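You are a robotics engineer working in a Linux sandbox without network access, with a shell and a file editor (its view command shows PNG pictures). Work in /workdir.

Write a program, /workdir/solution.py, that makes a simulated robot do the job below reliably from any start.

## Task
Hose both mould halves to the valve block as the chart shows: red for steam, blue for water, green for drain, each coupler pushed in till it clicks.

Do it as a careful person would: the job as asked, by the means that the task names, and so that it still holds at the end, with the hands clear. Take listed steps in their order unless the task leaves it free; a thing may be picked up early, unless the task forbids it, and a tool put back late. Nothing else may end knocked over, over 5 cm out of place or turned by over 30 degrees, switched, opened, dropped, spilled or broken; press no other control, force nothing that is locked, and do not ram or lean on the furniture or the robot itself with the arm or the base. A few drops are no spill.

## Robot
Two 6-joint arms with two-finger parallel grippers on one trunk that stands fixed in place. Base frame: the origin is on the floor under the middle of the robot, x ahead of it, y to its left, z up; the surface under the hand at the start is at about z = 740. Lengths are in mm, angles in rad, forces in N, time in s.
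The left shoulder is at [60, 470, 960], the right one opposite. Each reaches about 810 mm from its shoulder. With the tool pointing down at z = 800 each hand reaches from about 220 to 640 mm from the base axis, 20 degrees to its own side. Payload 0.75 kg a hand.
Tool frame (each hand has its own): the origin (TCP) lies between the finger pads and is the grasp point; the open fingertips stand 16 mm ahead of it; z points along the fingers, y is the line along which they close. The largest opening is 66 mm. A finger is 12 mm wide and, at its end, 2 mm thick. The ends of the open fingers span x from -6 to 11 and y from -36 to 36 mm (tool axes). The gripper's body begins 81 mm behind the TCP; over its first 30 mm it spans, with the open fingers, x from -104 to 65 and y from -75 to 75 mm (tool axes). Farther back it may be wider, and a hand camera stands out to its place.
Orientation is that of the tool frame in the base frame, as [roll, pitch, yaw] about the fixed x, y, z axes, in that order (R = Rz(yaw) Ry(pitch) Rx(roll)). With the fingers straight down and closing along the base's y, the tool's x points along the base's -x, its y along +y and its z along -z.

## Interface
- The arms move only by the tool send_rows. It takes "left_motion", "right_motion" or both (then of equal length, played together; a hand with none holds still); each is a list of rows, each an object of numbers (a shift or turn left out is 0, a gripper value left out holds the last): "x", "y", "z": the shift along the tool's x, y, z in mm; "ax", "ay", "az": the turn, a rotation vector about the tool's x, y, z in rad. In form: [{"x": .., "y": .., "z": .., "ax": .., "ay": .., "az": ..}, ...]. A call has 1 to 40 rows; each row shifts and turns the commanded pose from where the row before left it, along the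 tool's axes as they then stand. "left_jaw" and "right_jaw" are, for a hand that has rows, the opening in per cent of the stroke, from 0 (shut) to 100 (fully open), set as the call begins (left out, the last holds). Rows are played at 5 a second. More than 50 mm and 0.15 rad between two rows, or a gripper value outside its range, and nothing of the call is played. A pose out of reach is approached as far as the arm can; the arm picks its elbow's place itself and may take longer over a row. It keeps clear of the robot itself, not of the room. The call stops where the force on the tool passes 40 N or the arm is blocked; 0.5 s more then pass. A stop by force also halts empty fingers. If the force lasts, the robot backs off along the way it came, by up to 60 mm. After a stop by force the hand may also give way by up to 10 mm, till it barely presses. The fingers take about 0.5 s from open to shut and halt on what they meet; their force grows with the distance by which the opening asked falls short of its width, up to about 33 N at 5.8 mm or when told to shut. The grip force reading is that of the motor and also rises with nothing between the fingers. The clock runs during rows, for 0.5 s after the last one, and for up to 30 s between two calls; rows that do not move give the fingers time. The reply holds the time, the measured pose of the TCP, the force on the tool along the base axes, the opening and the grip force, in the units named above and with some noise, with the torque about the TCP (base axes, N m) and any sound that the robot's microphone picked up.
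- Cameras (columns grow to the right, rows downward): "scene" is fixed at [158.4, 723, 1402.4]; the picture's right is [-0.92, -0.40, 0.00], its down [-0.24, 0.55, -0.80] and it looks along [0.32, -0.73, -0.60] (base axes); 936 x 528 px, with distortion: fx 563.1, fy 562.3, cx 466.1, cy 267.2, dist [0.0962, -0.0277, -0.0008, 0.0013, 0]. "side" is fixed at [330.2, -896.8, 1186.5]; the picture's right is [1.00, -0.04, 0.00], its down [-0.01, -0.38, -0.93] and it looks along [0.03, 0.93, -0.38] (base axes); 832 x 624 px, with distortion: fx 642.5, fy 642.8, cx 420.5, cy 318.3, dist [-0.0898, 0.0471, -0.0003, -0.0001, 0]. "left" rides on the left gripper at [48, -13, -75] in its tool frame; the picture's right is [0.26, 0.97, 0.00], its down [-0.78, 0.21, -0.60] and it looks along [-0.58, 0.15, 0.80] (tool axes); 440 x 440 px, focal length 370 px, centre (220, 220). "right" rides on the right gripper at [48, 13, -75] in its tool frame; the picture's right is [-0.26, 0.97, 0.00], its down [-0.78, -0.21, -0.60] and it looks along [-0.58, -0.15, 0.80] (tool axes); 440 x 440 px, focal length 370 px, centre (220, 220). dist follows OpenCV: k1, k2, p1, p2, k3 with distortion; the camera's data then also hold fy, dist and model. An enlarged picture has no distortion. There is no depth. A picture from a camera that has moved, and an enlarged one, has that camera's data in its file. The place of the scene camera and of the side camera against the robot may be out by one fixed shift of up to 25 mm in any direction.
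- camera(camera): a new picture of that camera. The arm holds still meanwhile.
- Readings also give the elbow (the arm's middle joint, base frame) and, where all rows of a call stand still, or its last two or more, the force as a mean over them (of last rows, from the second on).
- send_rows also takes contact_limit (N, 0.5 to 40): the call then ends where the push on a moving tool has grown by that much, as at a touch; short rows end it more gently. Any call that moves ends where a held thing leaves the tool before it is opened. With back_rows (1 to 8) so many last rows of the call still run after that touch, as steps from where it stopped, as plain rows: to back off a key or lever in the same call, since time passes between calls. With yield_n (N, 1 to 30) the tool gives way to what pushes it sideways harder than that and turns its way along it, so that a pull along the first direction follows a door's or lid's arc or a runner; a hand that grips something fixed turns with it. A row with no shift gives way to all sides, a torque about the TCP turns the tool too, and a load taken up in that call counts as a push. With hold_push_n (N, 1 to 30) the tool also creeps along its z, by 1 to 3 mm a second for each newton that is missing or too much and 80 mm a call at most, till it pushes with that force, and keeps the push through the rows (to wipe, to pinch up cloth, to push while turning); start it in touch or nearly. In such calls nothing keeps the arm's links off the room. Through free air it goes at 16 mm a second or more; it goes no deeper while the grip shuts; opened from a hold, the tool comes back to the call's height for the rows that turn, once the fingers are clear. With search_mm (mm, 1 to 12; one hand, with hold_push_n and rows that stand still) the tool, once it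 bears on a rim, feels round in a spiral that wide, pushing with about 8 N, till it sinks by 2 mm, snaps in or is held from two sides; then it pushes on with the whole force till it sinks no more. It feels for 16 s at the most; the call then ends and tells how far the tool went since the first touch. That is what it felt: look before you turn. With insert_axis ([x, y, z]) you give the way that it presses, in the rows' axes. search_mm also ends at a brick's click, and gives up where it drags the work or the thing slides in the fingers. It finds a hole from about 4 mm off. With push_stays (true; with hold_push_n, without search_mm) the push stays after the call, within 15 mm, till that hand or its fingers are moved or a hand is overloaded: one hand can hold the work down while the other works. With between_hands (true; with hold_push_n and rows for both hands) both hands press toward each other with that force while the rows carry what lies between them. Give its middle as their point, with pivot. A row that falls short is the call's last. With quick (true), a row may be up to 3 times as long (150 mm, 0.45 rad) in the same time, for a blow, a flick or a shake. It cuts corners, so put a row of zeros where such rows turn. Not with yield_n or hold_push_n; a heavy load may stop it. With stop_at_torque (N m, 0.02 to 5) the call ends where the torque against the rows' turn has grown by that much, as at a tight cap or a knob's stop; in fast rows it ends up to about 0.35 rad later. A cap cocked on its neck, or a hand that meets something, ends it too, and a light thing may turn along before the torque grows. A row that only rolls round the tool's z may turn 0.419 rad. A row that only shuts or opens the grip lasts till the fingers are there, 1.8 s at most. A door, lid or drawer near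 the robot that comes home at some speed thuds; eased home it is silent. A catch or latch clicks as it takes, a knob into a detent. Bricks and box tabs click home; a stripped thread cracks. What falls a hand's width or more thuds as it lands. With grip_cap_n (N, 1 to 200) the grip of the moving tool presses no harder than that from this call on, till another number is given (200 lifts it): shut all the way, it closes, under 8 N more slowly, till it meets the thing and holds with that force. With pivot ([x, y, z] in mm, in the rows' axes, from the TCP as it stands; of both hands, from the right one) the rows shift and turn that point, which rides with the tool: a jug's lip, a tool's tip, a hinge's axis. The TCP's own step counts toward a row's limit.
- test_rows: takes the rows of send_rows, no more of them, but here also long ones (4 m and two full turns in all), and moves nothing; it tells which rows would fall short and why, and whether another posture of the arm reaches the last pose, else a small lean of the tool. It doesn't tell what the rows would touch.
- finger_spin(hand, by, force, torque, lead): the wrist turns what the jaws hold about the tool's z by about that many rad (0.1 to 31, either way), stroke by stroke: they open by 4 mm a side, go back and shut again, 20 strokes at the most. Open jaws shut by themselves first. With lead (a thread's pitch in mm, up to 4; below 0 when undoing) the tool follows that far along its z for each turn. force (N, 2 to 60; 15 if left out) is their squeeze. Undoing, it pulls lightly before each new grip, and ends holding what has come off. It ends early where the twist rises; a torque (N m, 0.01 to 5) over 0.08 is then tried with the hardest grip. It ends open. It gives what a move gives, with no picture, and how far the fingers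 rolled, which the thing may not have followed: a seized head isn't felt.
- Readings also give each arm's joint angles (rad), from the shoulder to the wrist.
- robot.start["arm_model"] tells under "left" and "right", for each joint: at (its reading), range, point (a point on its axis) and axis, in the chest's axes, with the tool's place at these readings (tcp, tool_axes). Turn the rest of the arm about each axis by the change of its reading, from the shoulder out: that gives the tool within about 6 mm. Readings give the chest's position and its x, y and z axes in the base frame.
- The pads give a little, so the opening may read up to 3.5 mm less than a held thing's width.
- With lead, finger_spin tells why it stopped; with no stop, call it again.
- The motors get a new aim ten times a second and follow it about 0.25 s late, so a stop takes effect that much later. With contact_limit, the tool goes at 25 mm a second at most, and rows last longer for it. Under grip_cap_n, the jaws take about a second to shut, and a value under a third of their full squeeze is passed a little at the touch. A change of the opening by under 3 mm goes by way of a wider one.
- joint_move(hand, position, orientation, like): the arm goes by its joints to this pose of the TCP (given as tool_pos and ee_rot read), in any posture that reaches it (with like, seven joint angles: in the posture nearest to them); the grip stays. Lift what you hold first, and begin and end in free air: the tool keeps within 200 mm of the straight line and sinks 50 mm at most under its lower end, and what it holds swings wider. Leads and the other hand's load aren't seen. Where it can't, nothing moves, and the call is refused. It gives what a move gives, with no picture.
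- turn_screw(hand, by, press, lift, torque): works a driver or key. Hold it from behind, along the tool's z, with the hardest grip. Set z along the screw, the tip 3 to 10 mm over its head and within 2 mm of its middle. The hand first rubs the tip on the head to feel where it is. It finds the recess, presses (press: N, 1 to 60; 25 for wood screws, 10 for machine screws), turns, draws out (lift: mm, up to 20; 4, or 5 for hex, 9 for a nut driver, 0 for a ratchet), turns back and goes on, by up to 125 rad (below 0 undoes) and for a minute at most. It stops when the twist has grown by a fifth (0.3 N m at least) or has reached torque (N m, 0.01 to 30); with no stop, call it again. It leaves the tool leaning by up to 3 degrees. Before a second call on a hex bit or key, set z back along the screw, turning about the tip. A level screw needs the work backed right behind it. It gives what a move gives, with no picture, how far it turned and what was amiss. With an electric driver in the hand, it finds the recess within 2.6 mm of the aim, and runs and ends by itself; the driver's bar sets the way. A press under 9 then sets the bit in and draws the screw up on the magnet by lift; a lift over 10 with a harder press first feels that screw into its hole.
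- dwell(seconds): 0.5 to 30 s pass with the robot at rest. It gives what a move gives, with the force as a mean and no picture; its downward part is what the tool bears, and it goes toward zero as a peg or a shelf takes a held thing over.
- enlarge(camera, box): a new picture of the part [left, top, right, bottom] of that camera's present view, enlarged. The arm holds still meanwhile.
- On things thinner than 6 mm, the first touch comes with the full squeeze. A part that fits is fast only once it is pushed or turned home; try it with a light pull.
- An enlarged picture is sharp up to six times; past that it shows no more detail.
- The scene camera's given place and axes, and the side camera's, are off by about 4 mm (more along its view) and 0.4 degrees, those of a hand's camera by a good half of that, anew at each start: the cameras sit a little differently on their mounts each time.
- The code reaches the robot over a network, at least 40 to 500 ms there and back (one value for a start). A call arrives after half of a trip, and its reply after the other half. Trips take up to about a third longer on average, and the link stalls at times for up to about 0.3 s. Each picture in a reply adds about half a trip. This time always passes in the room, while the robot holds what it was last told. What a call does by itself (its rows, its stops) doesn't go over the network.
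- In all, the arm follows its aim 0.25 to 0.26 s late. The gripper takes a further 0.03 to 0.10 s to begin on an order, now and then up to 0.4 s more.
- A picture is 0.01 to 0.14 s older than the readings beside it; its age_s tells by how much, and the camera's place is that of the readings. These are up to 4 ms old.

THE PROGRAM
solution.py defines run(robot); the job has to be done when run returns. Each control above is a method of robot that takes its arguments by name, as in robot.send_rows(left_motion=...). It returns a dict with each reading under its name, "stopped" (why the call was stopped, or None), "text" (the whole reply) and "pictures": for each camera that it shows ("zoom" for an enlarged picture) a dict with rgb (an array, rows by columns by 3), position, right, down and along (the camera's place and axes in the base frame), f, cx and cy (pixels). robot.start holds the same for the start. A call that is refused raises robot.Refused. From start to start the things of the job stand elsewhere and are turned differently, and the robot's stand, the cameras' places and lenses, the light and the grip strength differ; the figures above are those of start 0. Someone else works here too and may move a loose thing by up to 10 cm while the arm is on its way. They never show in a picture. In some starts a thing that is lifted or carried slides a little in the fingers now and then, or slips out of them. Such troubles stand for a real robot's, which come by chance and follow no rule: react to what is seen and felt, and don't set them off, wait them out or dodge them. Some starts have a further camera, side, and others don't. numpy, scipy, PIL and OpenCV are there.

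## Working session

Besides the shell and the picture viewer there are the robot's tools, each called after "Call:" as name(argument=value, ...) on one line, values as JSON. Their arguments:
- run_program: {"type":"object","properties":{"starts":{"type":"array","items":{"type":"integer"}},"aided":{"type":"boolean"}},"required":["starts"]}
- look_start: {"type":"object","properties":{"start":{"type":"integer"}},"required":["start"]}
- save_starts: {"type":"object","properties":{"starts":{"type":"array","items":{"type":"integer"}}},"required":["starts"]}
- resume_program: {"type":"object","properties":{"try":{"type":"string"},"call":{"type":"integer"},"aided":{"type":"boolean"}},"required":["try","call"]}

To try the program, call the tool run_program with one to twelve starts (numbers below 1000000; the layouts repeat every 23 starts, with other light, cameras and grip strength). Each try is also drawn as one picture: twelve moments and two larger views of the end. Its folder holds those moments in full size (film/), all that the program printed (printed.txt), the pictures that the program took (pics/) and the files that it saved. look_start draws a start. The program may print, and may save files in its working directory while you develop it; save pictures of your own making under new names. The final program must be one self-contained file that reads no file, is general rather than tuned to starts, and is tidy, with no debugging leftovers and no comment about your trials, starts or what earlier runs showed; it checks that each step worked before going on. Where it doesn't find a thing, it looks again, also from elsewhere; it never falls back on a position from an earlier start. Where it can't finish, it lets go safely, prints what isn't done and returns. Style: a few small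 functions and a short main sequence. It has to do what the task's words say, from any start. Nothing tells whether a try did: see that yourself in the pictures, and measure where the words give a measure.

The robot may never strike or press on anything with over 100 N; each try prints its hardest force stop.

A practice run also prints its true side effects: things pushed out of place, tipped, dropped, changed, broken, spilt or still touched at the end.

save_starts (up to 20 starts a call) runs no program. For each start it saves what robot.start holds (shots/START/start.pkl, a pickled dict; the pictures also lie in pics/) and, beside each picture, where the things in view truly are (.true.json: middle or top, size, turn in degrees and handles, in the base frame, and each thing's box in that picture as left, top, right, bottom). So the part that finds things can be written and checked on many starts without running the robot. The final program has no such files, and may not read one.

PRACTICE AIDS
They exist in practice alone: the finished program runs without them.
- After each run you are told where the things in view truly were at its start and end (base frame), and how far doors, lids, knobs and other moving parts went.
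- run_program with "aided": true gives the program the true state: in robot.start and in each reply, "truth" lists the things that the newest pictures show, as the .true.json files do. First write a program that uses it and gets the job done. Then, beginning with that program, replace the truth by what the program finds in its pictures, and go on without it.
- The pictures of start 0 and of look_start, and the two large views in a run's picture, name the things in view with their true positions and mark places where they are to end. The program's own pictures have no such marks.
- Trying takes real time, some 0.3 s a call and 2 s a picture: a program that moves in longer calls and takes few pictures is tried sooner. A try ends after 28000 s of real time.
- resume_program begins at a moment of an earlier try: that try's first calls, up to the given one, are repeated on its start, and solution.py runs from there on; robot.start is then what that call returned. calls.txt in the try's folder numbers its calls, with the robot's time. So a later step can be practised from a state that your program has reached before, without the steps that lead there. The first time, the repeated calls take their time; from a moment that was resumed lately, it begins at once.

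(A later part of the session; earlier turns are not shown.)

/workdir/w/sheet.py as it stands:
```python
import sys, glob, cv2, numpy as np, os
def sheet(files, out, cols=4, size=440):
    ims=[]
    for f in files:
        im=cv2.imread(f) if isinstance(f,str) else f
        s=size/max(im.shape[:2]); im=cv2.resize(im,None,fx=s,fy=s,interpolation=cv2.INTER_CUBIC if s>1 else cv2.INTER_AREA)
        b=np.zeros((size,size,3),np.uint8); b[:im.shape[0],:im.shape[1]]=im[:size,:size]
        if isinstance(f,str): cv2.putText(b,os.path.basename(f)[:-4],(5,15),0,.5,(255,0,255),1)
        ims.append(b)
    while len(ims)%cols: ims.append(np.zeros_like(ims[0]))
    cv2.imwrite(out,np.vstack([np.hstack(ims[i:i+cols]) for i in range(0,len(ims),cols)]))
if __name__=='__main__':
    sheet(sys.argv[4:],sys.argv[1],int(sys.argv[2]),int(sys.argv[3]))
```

Call:
run_program(starts=[225,248,229,237,219,230,232,233,236,239,240,244])

```text
start 225: the program ran to its end; ended at 683 s after 514 calls; force stops 0; side effects: none; picture: runs/027_start225/film.png
truly, at the start (base frame, mm): green hose middle [345.0, 485.0, 747.0]; green coupler middle [457.0, 514.0, 749.0], turned -91.0 degrees; green coupler middle [458.0, 482.0, 750.0], turned -74.0 degrees; red hose middle [385.0, 431.0, 749.0]; red coupler middle [498.0, 398.0, 749.0], turned -121.0 degrees; red coupler middle [479.0, 366.0, 750.0], turned -108.0 degrees; blue hose middle [354.0, 247.0, 745.0]; blue coupler middle [470.0, 214.0, 749.0], turned -123.0 degrees; blue coupler middle [431.0, 153.0, 749.0], turned -123.0 degrees; green hose middle [388.0, 137.0, 748.0]; green coupler middle [503.0, 153.0, 749.0], turned -96.0 degrees; green coupler middle [496.0, 81.0, 750.0], turned -95.0 degrees;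 blue hose middle [390.0, 15.0, 745.0]; blue coupler middle [501.0, -31.0, 749.0], turned -130.0 degrees; blue coupler middle [455.0, -86.0, 749.0], turned -130.0 degrees; red hose middle [301.0, -251.0, 745.0]
truly, at the end (base frame, mm): green hose middle [449.0, 247.0, 765.0]; green coupler middle [556.0, 339.0, 780.0], turned -89.0 degrees; green coupler middle [556.0, 156.0, 780.0], turned -91.0 degrees; red hose middle [449.0, 345.0, 775.0]; red coupler middle [556.0, 249.0, 780.0], turned 88.0 degrees; red coupler middle [556.0, 440.0, 780.0], turned 91.0 degrees; blue hose middle [449.0, 295.0, 767.0]; blue coupler middle [556.0, 389.0, 780.0], turned -89.0 degrees; blue coupler middle [556.0, 203.0, 780.0], turned -92.0 degrees; green hose middle [449.0, -79.0, 775.0]; green coupler middle [556.0, 11.0, 780.0], turned -88.0 degrees; green coupler middle [556.0, -179.0, 780.0], turned -91.0 degrees; blue hose middle [449.0, -35.0, 768.0]; blue coupler middle [556.0, 57.0, 780.0], turned -88.0 degrees; blue coupler middle [556.0, -129.0, 780.0], turned -91.0 degrees; red hose middle [449.0, 13.0, 767.0]

start 248: the program ran to its end; ended at 598 s after 512 calls; force stops 0; side effects: none; picture: runs/027_start248/film.png
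truly, at the start (base frame, mm): green hose middle [345.0, 485.0, 747.0]; green coupler middle [457.0, 514.0, 749.0], turned -91.0 degrees; green coupler middle [458.0, 482.0, 750.0], turned -74.0 degrees; red hose middle [385.0, 431.0, 749.0]; red coupler middle [498.0, 398.0, 749.0], turned -121.0 degrees; red coupler middle [479.0, 366.0, 750.0], turned -108.0 degrees; blue hose middle [354.0, 247.0, 745.0]; blue coupler middle [470.0, 214.0, 749.0], turned -123.0 degrees; blue coupler middle [431.0, 153.0, 749.0], turned -123.0 degrees; green hose middle [388.0, 137.0, 748.0]; green coupler middle [503.0, 153.0, 749.0], turned -96.0 degrees; green coupler middle [496.0, 81.0, 750.0], turned -95.0 degrees; blue hose middle [390.0, 15.0, 745.0]; blue coupler middle [501.0, -31.0, 749.0], turned -130.0 degrees; blue coupler middle [455.0, -86.0, 749.0], turned -130.0 degrees; red hose middle [301.0, -251.0, 745.0]
truly, at the end (base frame, mm): green hose middle [449.0, 246.0, 767.0]; green coupler middle [556.0, 339.0, 780.0], turned -89.0 degrees; green coupler middle [556.0, 157.0, 780.0], turned -92.0 degrees; red hose middle [449.0, 345.0, 775.0]; red coupler middle [556.0, 249.0, 780.0], turned 88.0 degrees; red coupler middle [556.0, 440.0, 780.0], turned 91.0 degrees; blue hose middle [449.0, 294.0, 768.0]; blue coupler middle [556.0, 390.0, 780.0], turned -89.0 degrees; blue coupler middle [556.0, 203.0, 780.0], turned -92.0 degrees; green hose middle [449.0, -79.0, 775.0]; green coupler middle [556.0, 11.0, 780.0], turned -88.0 degrees; green coupler middle [556.0, -180.0, 780.0], turned -91.0 degrees; blue hose middle [449.0, -36.0, 770.0]; blue coupler middle [556.0, 57.0, 780.0], turned -88.0 degrees; blue coupler middle [556.0, -130.0, 780.0], turned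 -91.0 degrees; red hose middle [449.0, 13.0, 768.0]

start 229: the program ran to its end; ended at 598 s after 491 calls; force stops 0; side effects: none; picture: runs/027_start229/film.png
truly, at the start (base frame, mm): green hose middle [347.0, 344.0, 745.0]; green coupler middle [445.0, 413.0, 749.0], turned -72.0 degrees; green coupler middle [467.0, 345.0, 749.0], turned -72.0 degrees; red hose middle [295.0, 185.0, 745.0]; red coupler middle [414.0, 197.0, 749.0], turned -101.0 degrees; red coupler middle [400.0, 127.0, 749.0], turned -101.0 degrees; blue hose middle [275.0, 1.0, 745.0]; blue coupler middle [375.0, 68.0, 749.0], turned -73.0 degrees; blue coupler middle [395.0, -1.0, 749.0], turned -73.0 degrees; green hose middle [329.0, -99.0, 745.0]; green coupler middle [444.0, -64.0, 749.0], turned -90.0 degrees; green coupler middle [444.0, -136.0, 749.0], turned -90.0 degrees; blue hose middle [291.0, -252.0, 745.0]; blue coupler middle [406.0, -217.0, 749.0], turned -90.0 degrees; blue coupler middle [406.0, -289.0, 749.0], turned -90.0 degrees; red hose middle [355.0, -425.0, 745.0]
truly, at the end (base frame, mm): green hose middle [399.0, 97.0, 766.0]; green coupler middle [506.0, 189.0, 780.0], turned -89.0 degrees; green coupler middle [506.0, 7.0, 780.0], turned -92.0 degrees; red hose middle [399.0, 192.0, 770.0]; red coupler middle [506.0, 289.0, 780.0], turned -89.0 degrees; red coupler middle [506.0, 99.0, 780.0], turned -92.0 degrees; blue hose middle [399.0, 145.0, 768.0]; blue coupler middle [506.0, 239.0, 780.0], turned -89.0 degrees; blue coupler middle [506.0, 53.0, 780.0], turned -91.0 degrees; green hose middle [399.0, -234.0, 769.0]; green coupler middle [506.0, -139.0, 780.0], turned -89.0 degrees; green coupler middle [506.0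, -330.0, 780.0], turned -91.0 degrees; blue hose middle [399.0, -186.0, 767.0]; blue coupler middle [506.0, -93.0, 780.0], turned -89.0 degrees; blue coupler middle [506.0, -279.0, 780.0], turned -91.0 degrees; red hose middle [399.0, -137.0, 765.0]

start 237: the program ran to its end; ended at 684 s after 557 calls; force stops 0; side effects: none; picture: runs/027_start237/film.png
truly, at the start (base frame, mm): green hose middle [305.0, 534.0, 745.0]; green coupler middle [423.0, 559.0, 749.0], turned -95.0 degrees; green coupler middle [416.0, 487.0, 749.0], turned -95.0 degrees; red hose middle [362.0, 371.0, 745.0]; red coupler middle [458.0, 452.0, 749.0], turned -67.0 degrees; red coupler middle [482.0, 364.0, 749.0], turned -74.0 degrees; blue hose middle [423.0, 95.0, 764.0]; blue coupler middle [414.0, 203.0, 751.0], turned -159.0 degrees; blue coupler middle [447.0, 202.0, 751.0], turned 158.0 degrees; green hose middle [388.0, 220.0, 757.0]; green coupler middle [464.0, 146.0, 751.0], turned 62.0 degrees; green coupler middle [448.0, 124.0, 753.0], turned 14.0 degrees; blue hose middle [261.0, -38.0, 745.0]; blue coupler middle [382.0, -40.0, 749.0], turned -108.0 degrees; blue coupler middle [359.0, -109.0, 749.0], turned -108.0 degrees; red hose middle [285.0, -229.0, 745.0]
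truly, at the end (base frame, mm): green hose middle [399.0, 247.0, 765.0]; green coupler middle [506.0, 340.0, 780.0], turned -89.0 degrees; green coupler middle [506.0, 157.0, 780.0], turned -92.0 degrees; red hose middle [399.0, 343.0, 772.0]; red coupler middle [506.0, 440.0, 780.0], turned -89.0 degrees; red coupler middle [506.0, 249.0, 780.0], turned -92.0 degrees; blue hose middle [399.0, 296.0, 772.0]; blue coupler middle [506.0, 203.0, 780.0], turned 89.0 degrees; blue coupler middle [506.0, 389.0, 780.0], turned 91.0 degrees; green hose middle [399.0, -83.0, 774.0]; green coupler middle [506.0, -180.0, 780.0], turned 89.0 degrees; green coupler middle [506.0, 12.0, 780.0], turned 91.0 degrees; blue hose middle [399.0, -35.0, 768.0]; blue coupler middle [506.0, 57.0, 780.0], turned -87.0 degrees; blue coupler middle [506.0, -129.0, 780.0], turned -91.0 degrees; red hose middle [399.0, 12.0, 765.0]
red hose B: the fingers closed on 0 mm, which is no coupler.

start 219: the program ran to its end; ended at 607 s after 529 calls; force stops 0; side effects: none; picture: runs/027_start219/film.png
truly, at the start (base frame, mm): green hose middle [387.0, 450.0, 745.0]; green coupler middle [469.0, 539.0, 749.0], turned -60.0 degrees; green coupler middle [505.0, 476.0, 749.0], turned -60.0 degrees; red hose middle [288.0, 322.0, 745.0]; red coupler middle [394.0, 378.0, 749.0], turned -80.0 degrees; red coupler middle [407.0, 307.0, 749.0], turned -80.0 degrees; blue hose middle [377.0, 130.0, 745.0]; blue coupler middle [415.0, 249.0, 749.0], turned -36.0 degrees; blue coupler middle [491.0, 182.0, 750.0], turned -48.0 degrees; green hose middle [436.0, 192.0, 764.0]; green coupler middle [519.0, 130.0, 750.0], turned 65.0 degrees; green coupler middle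 [506.0, 102.0, 751.0], turned 23.0 degrees; blue hose middle [279.0, -67.0, 745.0]; blue coupler middle [391.0, -23.0, 749.0], turned -86.0 degrees; blue coupler middle [397.0, -94.0, 749.0], turned -86.0 degrees; red hose middle [305.0, -262.0, 745.0]
truly, at the end (base frame, mm): green hose middle [449.0, 248.0, 765.0]; green coupler middle [556.0, 340.0, 780.0], turned -89.0 degrees; green coupler middle [556.0, 157.0, 780.0], turned -91.0 degrees; red hose middle [449.0, 343.0, 769.0]; red coupler middle [556.0, 439.0, 780.0], turned -89.0 degrees; red coupler middle [556.0, 248.0, 780.0], turned -91.0 degrees; blue hose middle [449.0, 294.0, 768.0]; blue coupler middle [556.0, 389.0, 780.0], turned -89.0 degrees; blue coupler middle [556.0, 203.0, 780.0], turned -92.0 degrees; green hose middle [449.0, -83.0, 775.0]; green coupler middle [556.0, -180.0, 780.0], turned 89.0 degrees; green coupler middle [556.0, 11.0, 780.0], turned 91.0 degrees; blue hose middle [449.0, -36.0, 768.0]; blue coupler middle [556.0, 57.0, 780.0], turned -88.0 degrees; blue coupler middle [556.0, -129.0, 780.0], turned -91.0 degrees; red hose middle [449.0, 12.0, 765.0]

start 230: the program ran to its end; ended at 717 s after 509 calls; force stops 0; side effects: none; picture: runs/027_start230/film.png
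truly, at the start (base frame, mm): green hose middle [367.0, 251.0, 752.0]; green coupler middle [428.0, 351.0, 749.0], turned -47.0 degrees; green coupler middle [466.0, 316.0, 750.0], turned -40.0 degrees; red hose middle [320.0, 234.0, 749.0]; red coupler middle [438.0, 214.0, 750.0], turned -117.0 degrees; red coupler middle [409.0, 156.0, 749.0], turned -112.0 degrees; blue hose middle [317.0, -11.0, 745.0]; blue coupler middle [416.0, 57.0, 749.0], turned -73.0 degrees; blue coupler middle [437.0, -11.0, 749.0], turned -73.0 degrees; green hose middle [342.0, -106.0, 745.0]; green coupler middle [457.0, -70.0, 749.0], turned -90.0 degrees; green coupler middle [457.0, -142.0, 749.0], turned -90.0 degrees; blue hose middle [273.0, -248.0, 745.0]; blue coupler middle [369.0, -176.0, 749.0], turned -70.0 degrees; blue coupler middle [393.0, -244.0, 749.0], turned -70.0 degrees; red hose middle [362.0, -413.0, 745.0]
truly, at the end (base frame, mm): green hose middle [399.0, 96.0, 766.0]; green coupler middle [506.0, 189.0, 780.0], turned -88.0 degrees; green coupler middle [506.0, 7.0, 780.0], turned -92.0 degrees; red hose middle [399.0, 193.0, 769.0]; red coupler middle [506.0, 290.0, 780.0], turned -90.0 degrees; red coupler middle [506.0, 98.0, 780.0], turned -91.0 degrees; blue hose middle [399.0, 145.0, 767.0]; blue coupler middle [506.0, 240.0, 780.0], turned -89.0 degrees; blue coupler middle [506.0, 53.0, 780.0], turned -91.0 degrees; green hose middle [399.0, -234.0, 770.0]; green coupler middle [506.0, -138.0, 780.0], turned -89.0 degrees; green coupler middle [506.0, -330.0, 780.0], turned -91.0 degrees; blue hose middle [399.0, -186.0, 767.0]; blue coupler middle [506.0, -93.0, 780.0], turned -89.0 degrees; blue coupler middle [506.0, -280.0, 780.0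], turned -91.0 degrees; red hose middle [399.0, -139.0, 764.0]
red hose A: the port is out of reach with this grip.

start 232: the program ran to its end; ended at 662 s after 494 calls; force stops 0; side effects: none; picture: runs/027_start232/film.png
truly, at the start (base frame, mm): green hose middle [295.0, 344.0, 749.0]; green coupler middle [407.0, 381.0, 749.0], turned -89.0 degrees; green coupler middle [412.0, 319.0, 749.0], turned -85.0 degrees; red hose middle [275.0, 275.0, 748.0]; red coupler middle [387.0, 245.0, 750.0], turned -123.0 degrees; red coupler middle [361.0, 187.0, 749.0], turned -120.0 degrees; blue hose middle [267.0, 20.0, 748.0]; blue coupler middle [362.0, 95.0, 749.0], turned -68.0 degrees; blue coupler middle [382.0, 40.0, 750.0], turned -62.0 degrees; green hose middle [345.0, -23.0, 745.0]; green coupler middle [465.0, -12.0, 749.0], turned -102.0 degrees; green coupler middle [451.0, -83.0, 749.0], turned -102.0 degrees; blue hose middle [262.0, -197.0, 745.0]; blue coupler middle [381.0, -182.0, 749.0], turned -100.0 degrees; blue coupler middle [369.0, -253.0, 749.0], turned -100.0 degrees; red hose middle [332.0, -349.0, 745.0]
truly, at the end (base frame, mm): green hose middle [399.0, 97.0, 765.0]; green coupler middle [506.0, 189.0, 780.0], turned -88.0 degrees; green coupler middle [506.0, 7.0, 780.0], turned -92.0 degrees; red hose middle [399.0, 195.0, 775.0]; red coupler middle [506.0, 98.0, 780.0], turned 89.0 degrees; red coupler middle [506.0, 290.0, 780.0], turned 91.0 degrees; blue hose middle [399.0, 145.0, 768.0]; blue coupler middle [506.0, 239.0, 780.0], turned -89.0 degrees; blue coupler middle [506.0, 52.0, 780.0], turned -91.0 degrees; green hose middle [400.0, -235.0, 768.0]; green coupler middle [506.0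, -138.0, 780.0], turned -89.0 degrees; green coupler middle [506.0, -330.0, 780.0], turned -91.0 degrees; blue hose middle [402.0, -172.0, 767.0]; blue coupler middle [506.0, -92.0, 780.0], turned -90.0 degrees; blue coupler middle [506.0, -279.0, 780.0], turned -92.0 degrees; red hose middle [402.0, -154.0, 764.0]

start 233: the program ran to its end; ended at 622 s after 490 calls; force stops 0; side effects: none; picture: runs/027_start233/film.png
truly, at the start (base frame, mm): green hose middle [385.0, 454.0, 745.0]; green coupler middle [503.0, 429.0, 749.0], turned -120.0 degrees; green coupler middle [467.0, 366.0, 749.0], turned -120.0 degrees; red hose middle [343.0, 137.0, 745.0]; red coupler middle [445.0, 202.0, 749.0], turned -75.0 degrees; red coupler middle [464.0, 132.0, 749.0], turned -75.0 degrees; blue hose middle [334.0, -29.0, 745.0]; blue coupler middle [394.0, 76.0, 749.0], turned -47.0 degrees; blue coupler middle [442.0, 25.0, 749.0], turned -46.0 degrees; green hose middle [345.0, -49.0, 753.0]; green coupler middle [458.0, -75.0, 750.0], turned -118.0 degrees; green coupler middle [447.0, -99.0, 750.0], turned -99.0 degrees; blue hose middle [350.0, -294.0, 745.0]; blue coupler middle [439.0, -213.0, 749.0], turned -65.0 degrees; blue coupler middle [469.0, -279.0, 749.0], turned -65.0 degrees; red hose middle [331.0, -420.0, 745.0]
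truly, at the end (base frame, mm): green hose middle [399.0, 97.0, 763.0]; green coupler middle [506.0, 189.0, 780.0], turned -89.0 degrees; green coupler middle [506.0, 7.0, 780.0], turned -92.0 degrees; red hose middle [400.0, 192.0, 768.0]; red coupler middle [506.0, 290.0, 780.0], turned -89.0 degrees; red coupler middle [506.0, 98.0, 780.0], turned -91.0 degrees; blue hose middle [399.0, 145.0, 766.0]; blue coupler middle [506.0, 239.0, 780.0], turned -89.0 degrees; blue coupler middle [506.0, 53.0, 780.0], turned -92.0 degrees; green hose middle [400.0, -234.0, 768.0]; green coupler middle [506.0, -139.0, 780.0], turned -88.0 degrees; green coupler middle [506.0, -330.0, 780.0], turned -91.0 degrees; blue hose middle [399.0, -185.0, 766.0]; blue coupler middle [506.0, -93.0, 780.0], turned -88.0 degrees; blue coupler middle [506.0, -279.0, 780.0], turned -91.0 degrees; red hose middle [399.0, -137.0, 765.0]

start 236: the program ran to its end; ended at 637 s after 507 calls; force stops 0; side effects: none; picture: runs/027_start236/film.png
truly, at the start (base frame, mm): green hose middle [352.0, 516.0, 745.0]; green coupler middle [467.0, 480.0, 749.0], turned -125.0 degrees; green coupler middle [425.0, 421.0, 749.0], turned -125.0 degrees; red hose middle [322.0, 394.0, 753.0]; red coupler middle [428.0, 375.0, 751.0], turned 92.0 degrees; red coupler middle [425.0, 345.0, 750.0], turned 52.0 degrees; blue hose middle [331.0, 247.0, 745.0]; blue coupler middle [447.0, 223.0, 749.0], turned -119.0 degrees; blue coupler middle [415.0, 160.0, 749.0], turned -120.0 degrees; green hose middle [315.0, 34.0, 745.0]; green coupler middle [432.0, 64.0, 749.0], turned -92.0 degrees; green coupler middle [428.0, -8.0, 749.0], turned -92.0 degrees; blue hose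 middle [259.0, -114.0, 745.0]; blue coupler middle [379.0, -104.0, 749.0], turned -103.0 degrees; blue coupler middle [363.0, -174.0, 749.0], turned -103.0 degrees; red hose middle [432.0, -360.0, 745.0]
truly, at the end (base frame, mm): green hose middle [399.0, 198.0, 764.0]; green coupler middle [506.0, 290.0, 780.0], turned -89.0 degrees; green coupler middle [506.0, 107.0, 780.0], turned -91.0 degrees; red hose middle [399.0, 295.0, 775.0]; red coupler middle [506.0, 198.0, 780.0], turned 89.0 degrees; red coupler middle [506.0, 390.0, 780.0], turned 91.0 degrees; blue hose middle [399.0, 244.0, 767.0]; blue coupler middle [506.0, 340.0, 780.0], turned -89.0 degrees; blue coupler middle [506.0, 152.0, 780.0], turned -91.0 degrees; green hose middle [399.0, -133.0, 773.0]; green coupler middle [506.0, -230.0, 780.0], turned 89.0 degrees; green coupler middle [506.0, -38.0, 780.0], turned 91.0 degrees; blue hose middle [399.0, -86.0, 767.0]; blue coupler middle [506.0, 7.0, 780.0], turned -88.0 degrees; blue coupler middle [506.0, -179.0, 780.0], turned -91.0 degrees; red hose middle [398.0, -37.0, 766.0]
green hose B: a move was stopped.

start 239: the program ran to its end; ended at 715 s after 522 calls; force stops 0; side effects: none; picture: runs/027_start239/film.png
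truly, at the start (base frame, mm): green hose middle [285.0, 275.0, 748.0]; green coupler middle [386.0, 339.0, 749.0], turned -75.0 degrees; green coupler middle [404.0, 272.0, 750.0], turned -74.0 degrees; red hose middle [305.0, 204.0, 748.0]; red coupler middle [421.0, 182.0, 750.0], turned -117.0 degrees; red coupler middle [400.0, 135.0, 749.0], turned -109.0 degrees; blue hose middle [323.0, 29.0, 745.0]; blue coupler middle [432.0, 74.0, 749.0], turned -86.0 degrees; blue coupler middle [442.0, 3.0, 749.0], turned -86.0 degrees; green hose middle [326.0, -75.0, 745.0]; green coupler middle [445.0, -50.0, 749.0], turned -95.0 degrees; green coupler middle [435.0, -121.0, 749.0], turned -95.0 degrees; blue hose middle [266.0, -242.0, 745.0]; blue coupler middle [363.0, -171.0, 749.0], turned -71.0 degrees; blue coupler middle [387.0, -239.0, 749.0], turned -71.0 degrees; red hose middle [382.0, -464.0, 745.0]
truly, at the end (base frame, mm): green hose middle [399.0, 96.0, 764.0]; green coupler middle [506.0, 189.0, 780.0], turned -88.0 degrees; green coupler middle [506.0, 7.0, 780.0], turned -92.0 degrees; red hose middle [399.0, 195.0, 773.0]; red coupler middle [506.0, 99.0, 780.0], turned 88.0 degrees; red coupler middle [506.0, 290.0, 780.0], turned 91.0 degrees; blue hose middle [399.0, 145.0, 767.0]; blue coupler middle [506.0, 239.0, 780.0], turned -89.0 degrees; blue coupler middle [506.0, 53.0, 780.0], turned -92.0 degrees; green hose middle [399.0, -234.0, 769.0]; green coupler middle [506.0, -138.0, 780.0], turned -89.0 degrees; green coupler middle [506.0, -330.0, 780.0], turned -91.0 degrees; blue hose middle [399.0, -186.0, 767.0]; blue coupler middle [506.0, -93.0, 780.0], turned -89.0 degrees; blue coupler middle [506.0, -279.0, 780.0], turned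 -92.0 degrees; red hose middle [399.0, -140.0, 764.0]

start 240: the program ran to its end; ended at 537 s after 479 calls; force stops 0; side effects: none; picture: runs/027_start240/film.png
truly, at the start (base frame, mm): green hose middle [482.0, 466.0, 745.0]; green coupler middle [600.0, 489.0, 749.0], turned -96.0 degrees; green coupler middle [592.0, 418.0, 749.0], turned -96.0 degrees; red hose middle [345.0, 184.0, 749.0]; red coupler middle [446.0, 244.0, 749.0], turned -75.0 degrees; red coupler middle [463.0, 192.0, 750.0], turned -70.0 degrees; blue hose middle [372.0, 108.0, 748.0]; blue coupler middle [489.0, 97.0, 750.0], turned -112.0 degrees; blue coupler middle [475.0, 53.0, 749.0], turned -102.0 degrees; green hose middle [319.0, -15.0, 745.0]; green coupler middle [438.0, 3.0, 749.0], turned -99.0 degrees; green coupler middle [427.0, -68.0, 749.0], turned -98.0 degrees; blue hose middle [287.0, -200.0, 745.0]; blue coupler middle [379.0, -123.0, 749.0], turned -67.0 degrees; blue coupler middle [407.0, -189.0, 749.0], turned -67.0 degrees; red hose middle [316.0, -298.0, 745.0]
truly, at the end (base frame, mm): green hose middle [449.0, 146.0, 767.0]; green coupler middle [556.0, 239.0, 780.0], turned -89.0 degrees; green coupler middle [556.0, 56.0, 780.0], turned -91.0 degrees; red hose middle [449.0, 242.0, 770.0]; red coupler middle [556.0, 340.0, 780.0], turned -90.0 degrees; red coupler middle [556.0, 149.0, 780.0], turned -92.0 degrees; blue hose middle [449.0, 195.0, 769.0]; blue coupler middle [556.0, 290.0, 780.0], turned -89.0 degrees; blue coupler middle [556.0, 102.0, 780.0], turned -91.0 degrees; green hose middle [449.0, -184.0, 769.0]; green coupler middle [556.0, -88.0, 780.0], turned -89.0 degrees; green coupler middle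 [556.0, -280.0, 780.0], turned -91.0 degrees; blue hose middle [449.0, -136.0, 767.0]; blue coupler middle [556.0, -43.0, 780.0], turned -88.0 degrees; blue coupler middle [556.0, -230.0, 780.0], turned -91.0 degrees; red hose middle [449.0, -88.0, 767.0]

start 244: the program ran to its end; ended at 741 s after 507 calls; force stops 0; side effects: none; picture: runs/027_start244/film.png
truly, at the start (base frame, mm): green hose middle [353.0, 416.0, 745.0]; green coupler middle [441.0, 499.0, 749.0], turned -64.0 degrees; green coupler middle [473.0, 435.0, 749.0], turned -65.0 degrees; red hose middle [303.0, 301.0, 754.0]; red coupler middle [414.0, 294.0, 750.0], turned 100.0 degrees; red coupler middle [407.0, 268.0, 750.0], turned 59.0 degrees; blue hose middle [355.0, 214.0, 745.0]; blue coupler middle [472.0, 181.0, 749.0], turned -121.0 degrees; blue coupler middle [432.0, 124.0, 749.0], turned -121.0 degrees; green hose middle [313.0, -16.0, 745.0]; green coupler middle [418.0, 42.0, 749.0], turned -79.0 degrees; green coupler middle [433.0, -28.0, 749.0], turned -78.0 degrees; blue hose middle [398.0, -129.0, 745.0]; blue coupler middle [517.0, -118.0, 749.0], turned -102.0 degrees; blue coupler middle [502.0, -189.0, 749.0], turned -102.0 degrees; red hose middle [266.0, -163.0, 747.0]
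truly, at the end (base frame, mm): green hose middle [449.0, 198.0, 764.0]; green coupler middle [556.0, 290.0, 780.0], turned -89.0 degrees; green coupler middle [556.0, 107.0, 780.0], turned -92.0 degrees; red hose middle [449.0, 295.0, 775.0]; red coupler middle [556.0, 199.0, 780.0], turned 89.0 degrees; red coupler middle [556.0, 389.0, 780.0], turned 91.0 degrees; blue hose middle [449.0, 246.0, 768.0]; blue coupler middle [556.0, 340.0, 780.0], turned -89.0 degrees; blue coupler middle [556.0, 153.0, 780.0], turned -91.0 degrees; green hose middle [449.0, -135.0, 770.0]; green coupler middle [556.0, -39.0, 780.0], turned -88.0 degrees; green coupler middle [556.0, -230.0, 780.0], turned -91.0 degrees; blue hose middle [449.0, -86.0, 767.0]; blue coupler middle [556.0, 7.0, 780.0], turned -88.0 degrees; blue coupler middle [556.0, -179.0, 780.0], turned -91.0 degrees; red hose middle [449.0, -37.0, 767.0]
blue hose A: the fingers did not close on the hose.
```

```bash
cd /workdir && python3 w/ev.py runs/027_* && for d in runs/027_*; do echo $d $(grep CHECK $d/log.txt | tail -12 | awk '{print $3}'); done; cat runs/027_start237/printed.txt
```

```text
027_start219  r6@1(relay)_ l6@6pp!p ok; r9@11pp!p ok; r10@16Lr217 r7@24/55~pp!p ok; r10@30~pp!p ok; l8@35Ll196^18 r11@43Lr189^18 r8@51pp!p ok; r11@57pp!p ok; l5@62pp!p ok; l2@67pp!p ok; l1@74Ll189 l4@82/25pp!p ok; l1@87ppp!p ok; l0@92/25Ll203 l3@100/25pp!p ok; l0@105ppp!p ok;
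027_start225  r6@1(relay)_ l6@6pp!p ok; r9@11apppp!p ok; l7@16/45Lr196 r7@24/55~pp!p ok; r10@30pp!p ok; l8@35Lr189 r8@43pp!p ok; r11@49pp!p ok; l5@54/25~pp!p ok; l2@59pp!p ok; l1@64Ll189 l4@72pp!p ok; l1@77ppp!p ok; l0@84Ll189 l3@92pp!p ok; l0@97ppp!p ok;
027_start229  r6@1ppp!p ok; r9@8 r9@9pp!p ok; r10@15Lr196 r7@23pp!p ok; r10@28pp!p ok; r11@33Lr189 r8@41pp!p ok; r11@46ppp!p ok; l5@51pp!p ok; l2@57pp!p ok; l1@62Ll231 l4@70~pp!p ok; l1@76pp!p ok; l0@81Ll203 l3@89pp!p ok; l0@94pp!p ok;
027_start230  r6@1/25pp!p ok; r9@8 r9@9pp!p ok; r10@16/25Lr217 r7@24~pp!p ok; r10@29pp!p ok; r11@34Lr189 r8@42pp!p ok; r11@47ppp!p ok; l5@52pp!p ok; l2@59pp!p ok; l1@64Ll196 l4@72pp!p ok; l1@77pp!p ok; l3@82Ll56(later); l3@85Ll49_ X(port is out of); l0@92Ll196^18 l3@100pp!p ok; l0@105pp!p ok;
027_start232  r6@1pp!p ok; r9@6~pp!p ok; r10@13Lr224 r7@21/25~pp!p ok; r10@26~pp!p ok; r11@33Lr217 r8@41/25pp!p ok; r11@46pp!p ok; l5@51ppp!p ok; l2@57pp!p ok; l1@62Ll196 l4@70pp!p ok; l1@75pp!p ok; l0@82Ll196 l3@90pp!p ok; l0@95pp!p ok;
027_start233  r6@1/25pp!p ok; r9@6ppp!p ok; r7@13Lr189 r7@21pp!p ok; r10@27pp!p ok; r11@33Lr203 r8@41/25pp!p ok; r11@47pp!p ok; l5@52pp!p ok; l2@58appp!p ok; l1@63Ll196 l4@71pp!p ok; l1@76ppp!p ok; l0@81Ll196 l3@89pp!p ok; l0@94pp!p ok;
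027_start236  r6@1pp!p ok; r9@8pp!p ok; r7@13Lr224 r7@22~pp!p ok; r10@27~pp!p ok; r11@33Lr189R X(a move was sto); r8@40Lr189^8 r8@48pp!p ok; r11@53pp!p ok; l5@58pp!p ok; l2@63pp!p ok; l1@68Ll196 l4@76/25pp!p ok; l1@81pp!p ok; l3@86Ll189^8 l3@94/25pp!p ok; l0@99pp!p ok;
027_start237  r6@1(relay)_ l6@6~ X(fingers closed); l6@9~pp!p ok; r9@14pp!p ok; r10@21Lr217 r7@29~pp!p ok; r10@36~pp!p ok; l8@43Ll189 r11@51Lr196^28 r8@59ppp!p ok; r11@64pp!p ok; l5@69/25pp!p ok; l2@74pp!p ok; l1@79Ll196^10 l4@87/25pp!p ok; l1@92ppp!p ok; l3@97Ll189 l3@105/25pp!p ok; l0@110ppppp!p ok;
027_start239  r6@1ppp!p ok; r9@8pp!p ok; r10@15/25Lr210 r7@23~pp!p ok; r10@29pp!p ok; r11@35Lr196 r8@43/25pp!p ok; r11@48~ppp!p ok; l5@53pp!p ok; l2@59pp!p ok; l1@66Ll196 l4@74Ll196 l4@82pp!p ok; l1@88pp!p ok; l0@93Ll189 l3@101~pp!p ok; l0@106pp!p ok;
027_start240  r6@1pp!p ok; r9@6pp!p ok; r7@11Lr196 r7@19~pp!p ok; r10@24pp!p ok; r11@29Lr196 r8@37pp!p ok; r11@42pp!p ok; l5@47ppp!p ok; l2@53ppp!p ok; l1@58Ll231 l4@66pp!p ok; l1@72pp!p ok; l0@77Ll196 l3@85pp!p ok; l0@90ppp!p ok;
027_start244  r6@1/45~pp!p ok; r9@6pp!p ok; r10@12Lr189 r7@20pp!p ok; r10@26pp!p ok; r11@31Lr203 r8@39pp!p ok; r11@44pp!p ok; l5@49pp!p ok; l2@54pp!p ok; l1@59Ll189 X(fingers did no); l1@65Ll189 l4@73~pp!p ok; l1@79pp!p ok; l0@86Ll203 l3@94pp!p ok; l0@99pppp!p ok;
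027_start248  r6@1(relay)_ l6@6pp!p ok; r9@12pp!p ok; l7@17/45Lr196 r7@25/55pp!p ok; r10@31pp!p ok; l8@36Lr196 r8@44pp!p ok; r11@50pp!p ok; l5@55/25pp!p ok; l2@60pp!p ok; l1@65Ll189 l4@73/25pp!p ok; l1@80ppp!p ok; l0@87Ll189 l3@95pp!p ok; l0@100pppp!p ok;
runs/027_start219 0.34 0.76 0.23 0.14 0.60 0.71 0.36 0.69 0.65 0.83 0.13 0.23
runs/027_start225 0.25 0.35 0.26 0.46 0.40 0.40 -0.02 0.16 -0.02 0.54 0.45 0.47
runs/027_start229 0.32 0.46 0.57 0.24 0.30 0.53 0.41 0.26 0.20 0.64 0.19 0.34
runs/027_start230 -0.20 0.02 0.73 -0.13 0.22 0.17 0.09 0.31 0.31 0.05 -0.04 -0.02
runs/027_start232 0.02 0.02 0.23 -0.06 0.11 0.06 0.19 -0.22 0.09 1.44 0.31 0.16
runs/027_start233 0.20 0.16 0.30 0.07 0.11 0.38 0.16 0.20 0.27 0.41 0.46 0.29
runs/027_start236 0.20 0.00 0.21 0.06 0.33 0.55 0.54 0.61 0.67 1.18 0.80 0.36
runs/027_start237 0.03 0.27 0.17 0.25 0.34 0.29 0.37 0.62 0.54 0.70 0.15 0.15
runs/027_start239 -0.03 0.24 0.77 0.46 0.37 0.75 0.05 0.30 0.27 0.65 1.02 0.48
runs/027_start240 0.31 0.20 0.60 0.38 0.32 0.45 -0.20 0.10 -0.22 0.11 0.04 0.22
runs/027_start244 0.26 0.16 0.38 0.18 0.26 0.67 0.56 0.18 0.15 0.57 0.31 0.17
runs/027_start248 0.17 0.14 0.43 0.23 0.29 0.68 -0.10 0.31 0.31 0.30 0.14 0.26
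red hose B: the fingers closed on 0 mm, which is no coupler.
```

View /workdir/runs/027_start232/film.png

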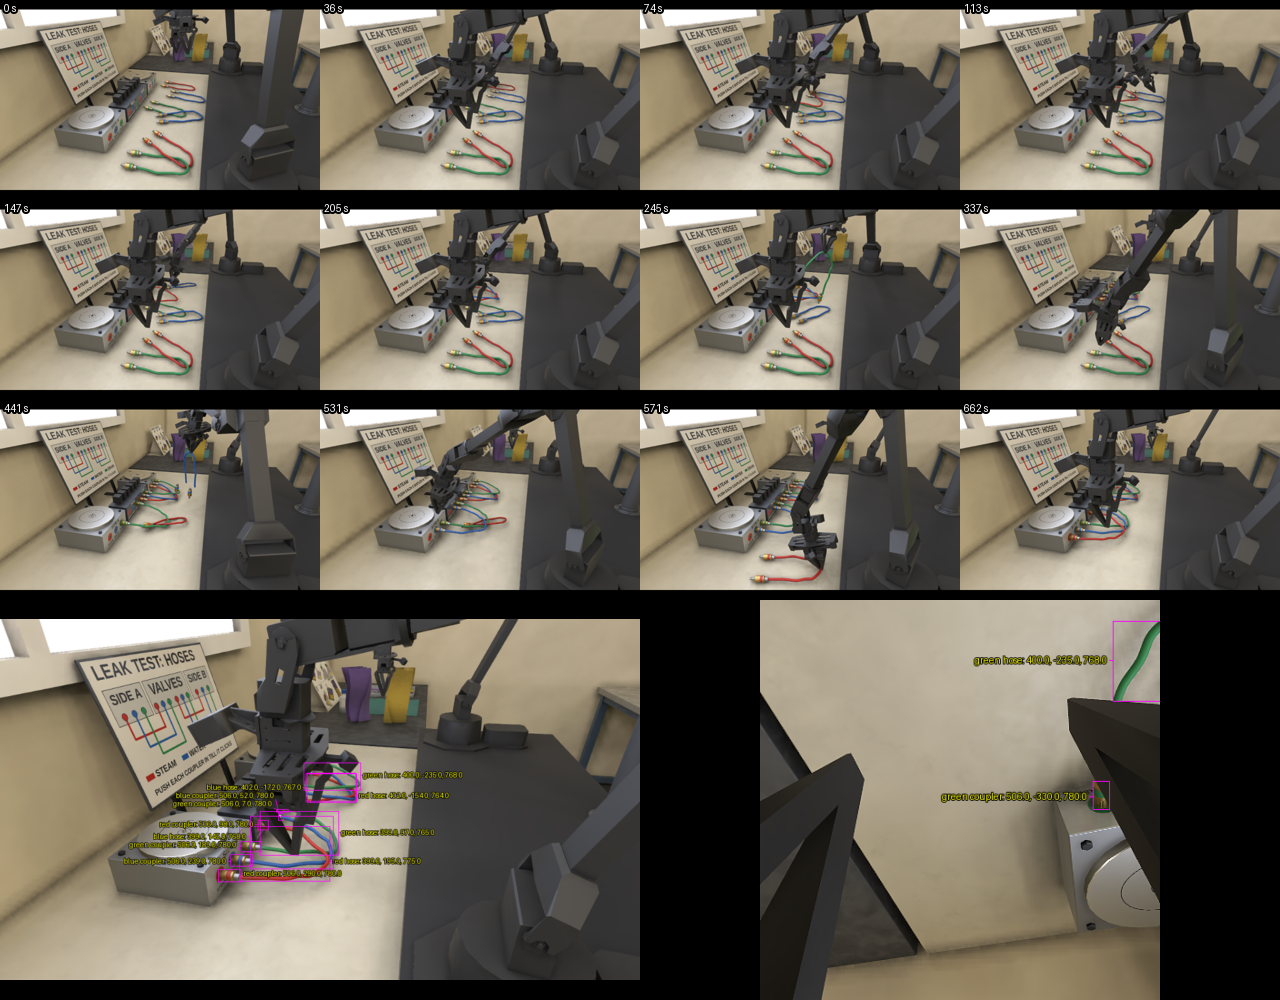

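```bash
cd /workdir/runs && echo == 236; grep -n -B14 -A3 "FAILED" 027_start236/log.txt | cut -c1-260; echo == 244; grep -n -B22 "FAILED" 027_start244/log.txt | cut -c1-200; echo == 237; grep -n -B26 "FAILED" 027_start237/log.txt | cut -c1-200; echo == 230; grep -n -B14 "FAILED" 027_start230/log.txt | cut -c1-200; python3 ../w/sheet.py /tmp/s.jpg 4 400 027_start244/k06[1-4]* 027_start237/k00[6-9]* 027_start236/k03[6-9]*
```

```text
== 236
402-r t 239.20 at [ 242.9   40.1 1039.2] lag [  4  -9 -37   2  13   5] F [ 1.6  1.9 -4.8] w 5.90
403-   off [ 2.2 -6.  -4.8] [-1.1 -0.3 -0.3]
404-PIC 39 scene
405-r t 243.80 at [ 401.9 -288.3 1041.2] lag [  2  -8  -8 -11   9   1] F [7.5 4.4 1.6] w 5.90
406-   off [2.4 4.4 5.7] [ 1.7 -0.4 -0.1]
407-r t 245.50 at [ 368.2 -292.   953.9] lag [ 12  -8   4 -20   6  14] F [6.9 3.5 1.7] w 6.20
408-   off [3.3 0.8 3.3] [ 0.4 -0.4  0. ]
409-r t 247.00 at [ 301.4 -292.9  910.8] lag [  9  -5   6 -13   6  18] F [5.1 3.6 0.9] w 5.60
410-   off [0.7 0.1 1.4] [-0.1 -0.4  0.6]
411-r t 247.90 at [ 297.  -294.5  906.5] lag [  97   69  200    1 -243   28] F [-1.9 -0.9 -2.6] w 0.00 stopped in row 1 (right hand): the held thing left the tool; the commanded pose is now the measured one
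412-RESYNC
413-   off [39.4 -1.3 60.2] [-0.4 -0.1 -4.2]
414-r t 249.60 at [ 298.2 -293.1  961.7] lag [  4 -13  -4   1   6   3] F [ 1.  -1.1 -3.8] w 30.10
415-   off [1.3 1.1 0.1] [ 0.2 -0.1 -0.1]
416:FAILED [8, 11] a move was stopped
417-r t 252.40 at [ 362.1 -292.6  948.3] lag [-2  2  4  0 -7  4] F [-6.6 -2.9 -1.4] w 66.00
418-   off [1.1 0.4 0.6] [-0.   0.2 -0.1]
419-PIC 40 over
== 244
699-HOSE GRIP left 0.17 [294.84 263.11 757.5 ] [ 0.  0. -1.] 189.00
700-l t 455.50 at [317.7 249.6 843.3] lag [ -1 -16  10   6   3 -12] F [ 5.4 -5.5 -1.6] w 25.90
701-   off [ 4.4 -1.6  0.8] [-0.6 -1.1  0.1]
702-l t 457.40 at [276.  274.6 845.6] lag [10 -4  8  9  1  3] F [ 4.7 -3.6 -2.1] w 25.90
703-   off [-0.3 -0.4  3.1] [-0.4 -0.2 -0.1]
704-sight hose 6 0 0.81
705-PIC 62 sight
706-PIC 63 sight
707-askew -1.53
708-l t 459.20 at [291.4 266.  795.9] lag [ 0 11  2  6 -6 -1] F [-2.6  0.7  2.6] w 25.90
709-   off [-3.9  4.1 -3.6] [ 0.9  0.8 -0.5]
710-l t 460.40 at [295.8 261.8 781.4] lag [4 8 0 3 1 8] F [-1.6  0.9  2.6] w 25.90
711-   off [ 0.5 -0.2 -1.1] [-0.4  0.1  0.7]
712-l t 462.30 at [296.7 261.2 764.4] lag [ 11  28   5   8 -21  -2] F [-4.6  5.5 26.7] w 27.00
713-   off [ 1.4 -0.7  6.9] [ 0.2 -0.3 -0.2]
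714-l t 463.40 at [296.2 261.7 765.3] lag [ 3 12  4 11 -7 -4] F [-2.   2.1 12.9] w 26.60
715-   off [ 0.9 -0.2  1.9] [ 0.2 -0.1 -0.3]
716-l t 464.80 at [295.8 261.7 765.3] lag [ 4 13  4  4 -8  3] F [-2.9  2.  12.8] w 0.00
717-hose colour 0.00 0.31
718-PIC 64 gripped
719-l t 468.60 at [295.  262.  890.6] lag [  6 -12 -14   7  11   1] F [-0.5  1.7 -3.4] w 30.00
720-   off [0.9 0.8 0.6] [ 0.1 -0.2 -0.2]
721:FAILED [1, 4] the fingers did not close on the hose
== 237
54-PLAN left 6 <R [420.3  30.5 749.5] [1.0, 0.06, 0.0] q0.79> 0.35 [0, 0.15, -0.15, 0.30, -0.30] True 0.06
55-STATE 2 True [0.00, 0.00] [ -98.88 -103.29  749.5 ] True 0
56-l t 53.00 at [398.9  30.6 827.8] lag [ 6  3  2 16 -8 -2] F [-1.6  2.8  2. ] w 66.10
57-   off [1.6 1.6 4.5] [ 0.4 -0.9 -0.2]
58-close <R [420.3  30.5 749.5] [1.0, 0.06, 0.0] q0.79> <R [423.9  37.1 749.2] [0.99, 0.12, 0.0] q0.26>
59-PIC 7 close
60-way in 0.00 4.00 [-17.81  13.95  -0.01] 0.18 0.08 0.00
61-l t 54.60 at [391.6  50.1 800.2] lag [ -2 -33  19  11 -18   6] F [  7.  -10.   -3.3] w 2.30
62-   off [ 2.3  1.1 -6.2] [0.7 0.5 0.2]
63-l t 55.60 at [396.4  47.9 794.6] lag [ -1  -1  13   7 -11   6] F [ 0.6 -1.7  3.4] w 2.30
64-   off [ 0.3 -2.   6.9] [-0.9 -0.3 -0. ]
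65-l t 56.40 at [400.8  49.7 779.2] lag [ -1  -4   4   9 -18   2] F [-5.7  7.6  3.2] w 2.30
66-   off [ 1.3 -0.6  1. ] [ 0.1 -0.1  0.3]
67-l t 57.30 at [415.5  39.1 777.5] lag [ 1  0 -4 16 -9 -4] F [-7.1  9.5  3.5] w 2.30
68-   off [-1.8  2.8 -0.8] [0.3 0.7 0.1]
69-l t 58.50 at [418.2  39.6 777.8] lag [  7  -4   6  10 -13   0] F [-5.2  6.2  3.7] w 25.80
70-close <R [423.9  37.1 749.2] [0.99, 0.12, 0.0] q0.26> None
71-PIC 8 close
72-l t 59.70 at [424.7  35.7 773.8] lag [ 15   4  -1  15 -17   7] F [-3.9  9.8  6.3] w 25.80
73-   off [ 4.3 -1.   4. ] [-0.3 -1.  -0.4]
74-l t 61.10 at [425.2  36.1 758.8] lag [  5   7  -1  23 -12  -7] F [-5.1  6.   8.7] w 26.70
75-   off [ 0.4 -1.1  1.2] [-0.6  0.1  0.3]
76-l t 62.40 at [425.9  37.5 758.5] lag [  8   4   5  16 -21  -2] F [-7.6 11.5  9.7] w 0.00
77-TROUBLE the fingers closed on 0 mm, which is no coupler
78-l t 64.40 at [408.   32.4 876.1] lag [  6 -39   6  19  -5  -9] F [ 0.7 -0.6 -4.1] w 29.90
79-   off [ -6.3  -3.7 -13.9] [ 0.7  1.2 -0.1]
80:FAILED [6, 9] the fingers closed on 0 mm, which is no coupler
== 230
934-l t 584.50 at [442.1  96.6 789.8] lag [ -4  14 -15   2  -3   0] F [-6.4  7.4  2.3] w 16.60
935-   off [-5.4  0.1 -2.6] [0.1 0.9 0.1]
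936-l t 585.70 at [457.1  96.8 791.3] lag [ -6  12 -15   1  -4  -5] F [-8.2  7.4  3.1] w 16.60
937-   off [-0.4  0.4 -1.1] [ 0.4 -0.2 -0.2]
938-find held <R [ 1.5  1.4 12.9] [-0.89, -0.03, -0.46] q0.46> was <R [ 1.   0.9 12.9] [-0.94, 0.01, 0.34] q0.60> covered 0.00 0.89
939-PIC 91 held
940-   grip 3.62 11.19
941-port [0.17 0.3  0.38] 0.40
942-TROUBLE the port is out of reach with this grip
943-PUT DOWN [460.61  98.32 749.5 ]
944-l t 588.90 at [468.3 105.7 801.4] lag [ 6 51 26  5 14 13] F [ 7.7 -4.4 17.8] w 16.60
945-   off [ 0.4  8.5 29.2] [-3.7 -5.   0.1]
946-l t 591.20 at [463.4 119.6 877.9] lag [ -3 -29   2  -2  -3   3] F [-0.8  0.1 -4.6] w 30.40
947-   off [-18.4  11.4 -12.1] [-0.3  1.1  0.1]
948:FAILED [0, 3] the port is out of reach with this grip
```

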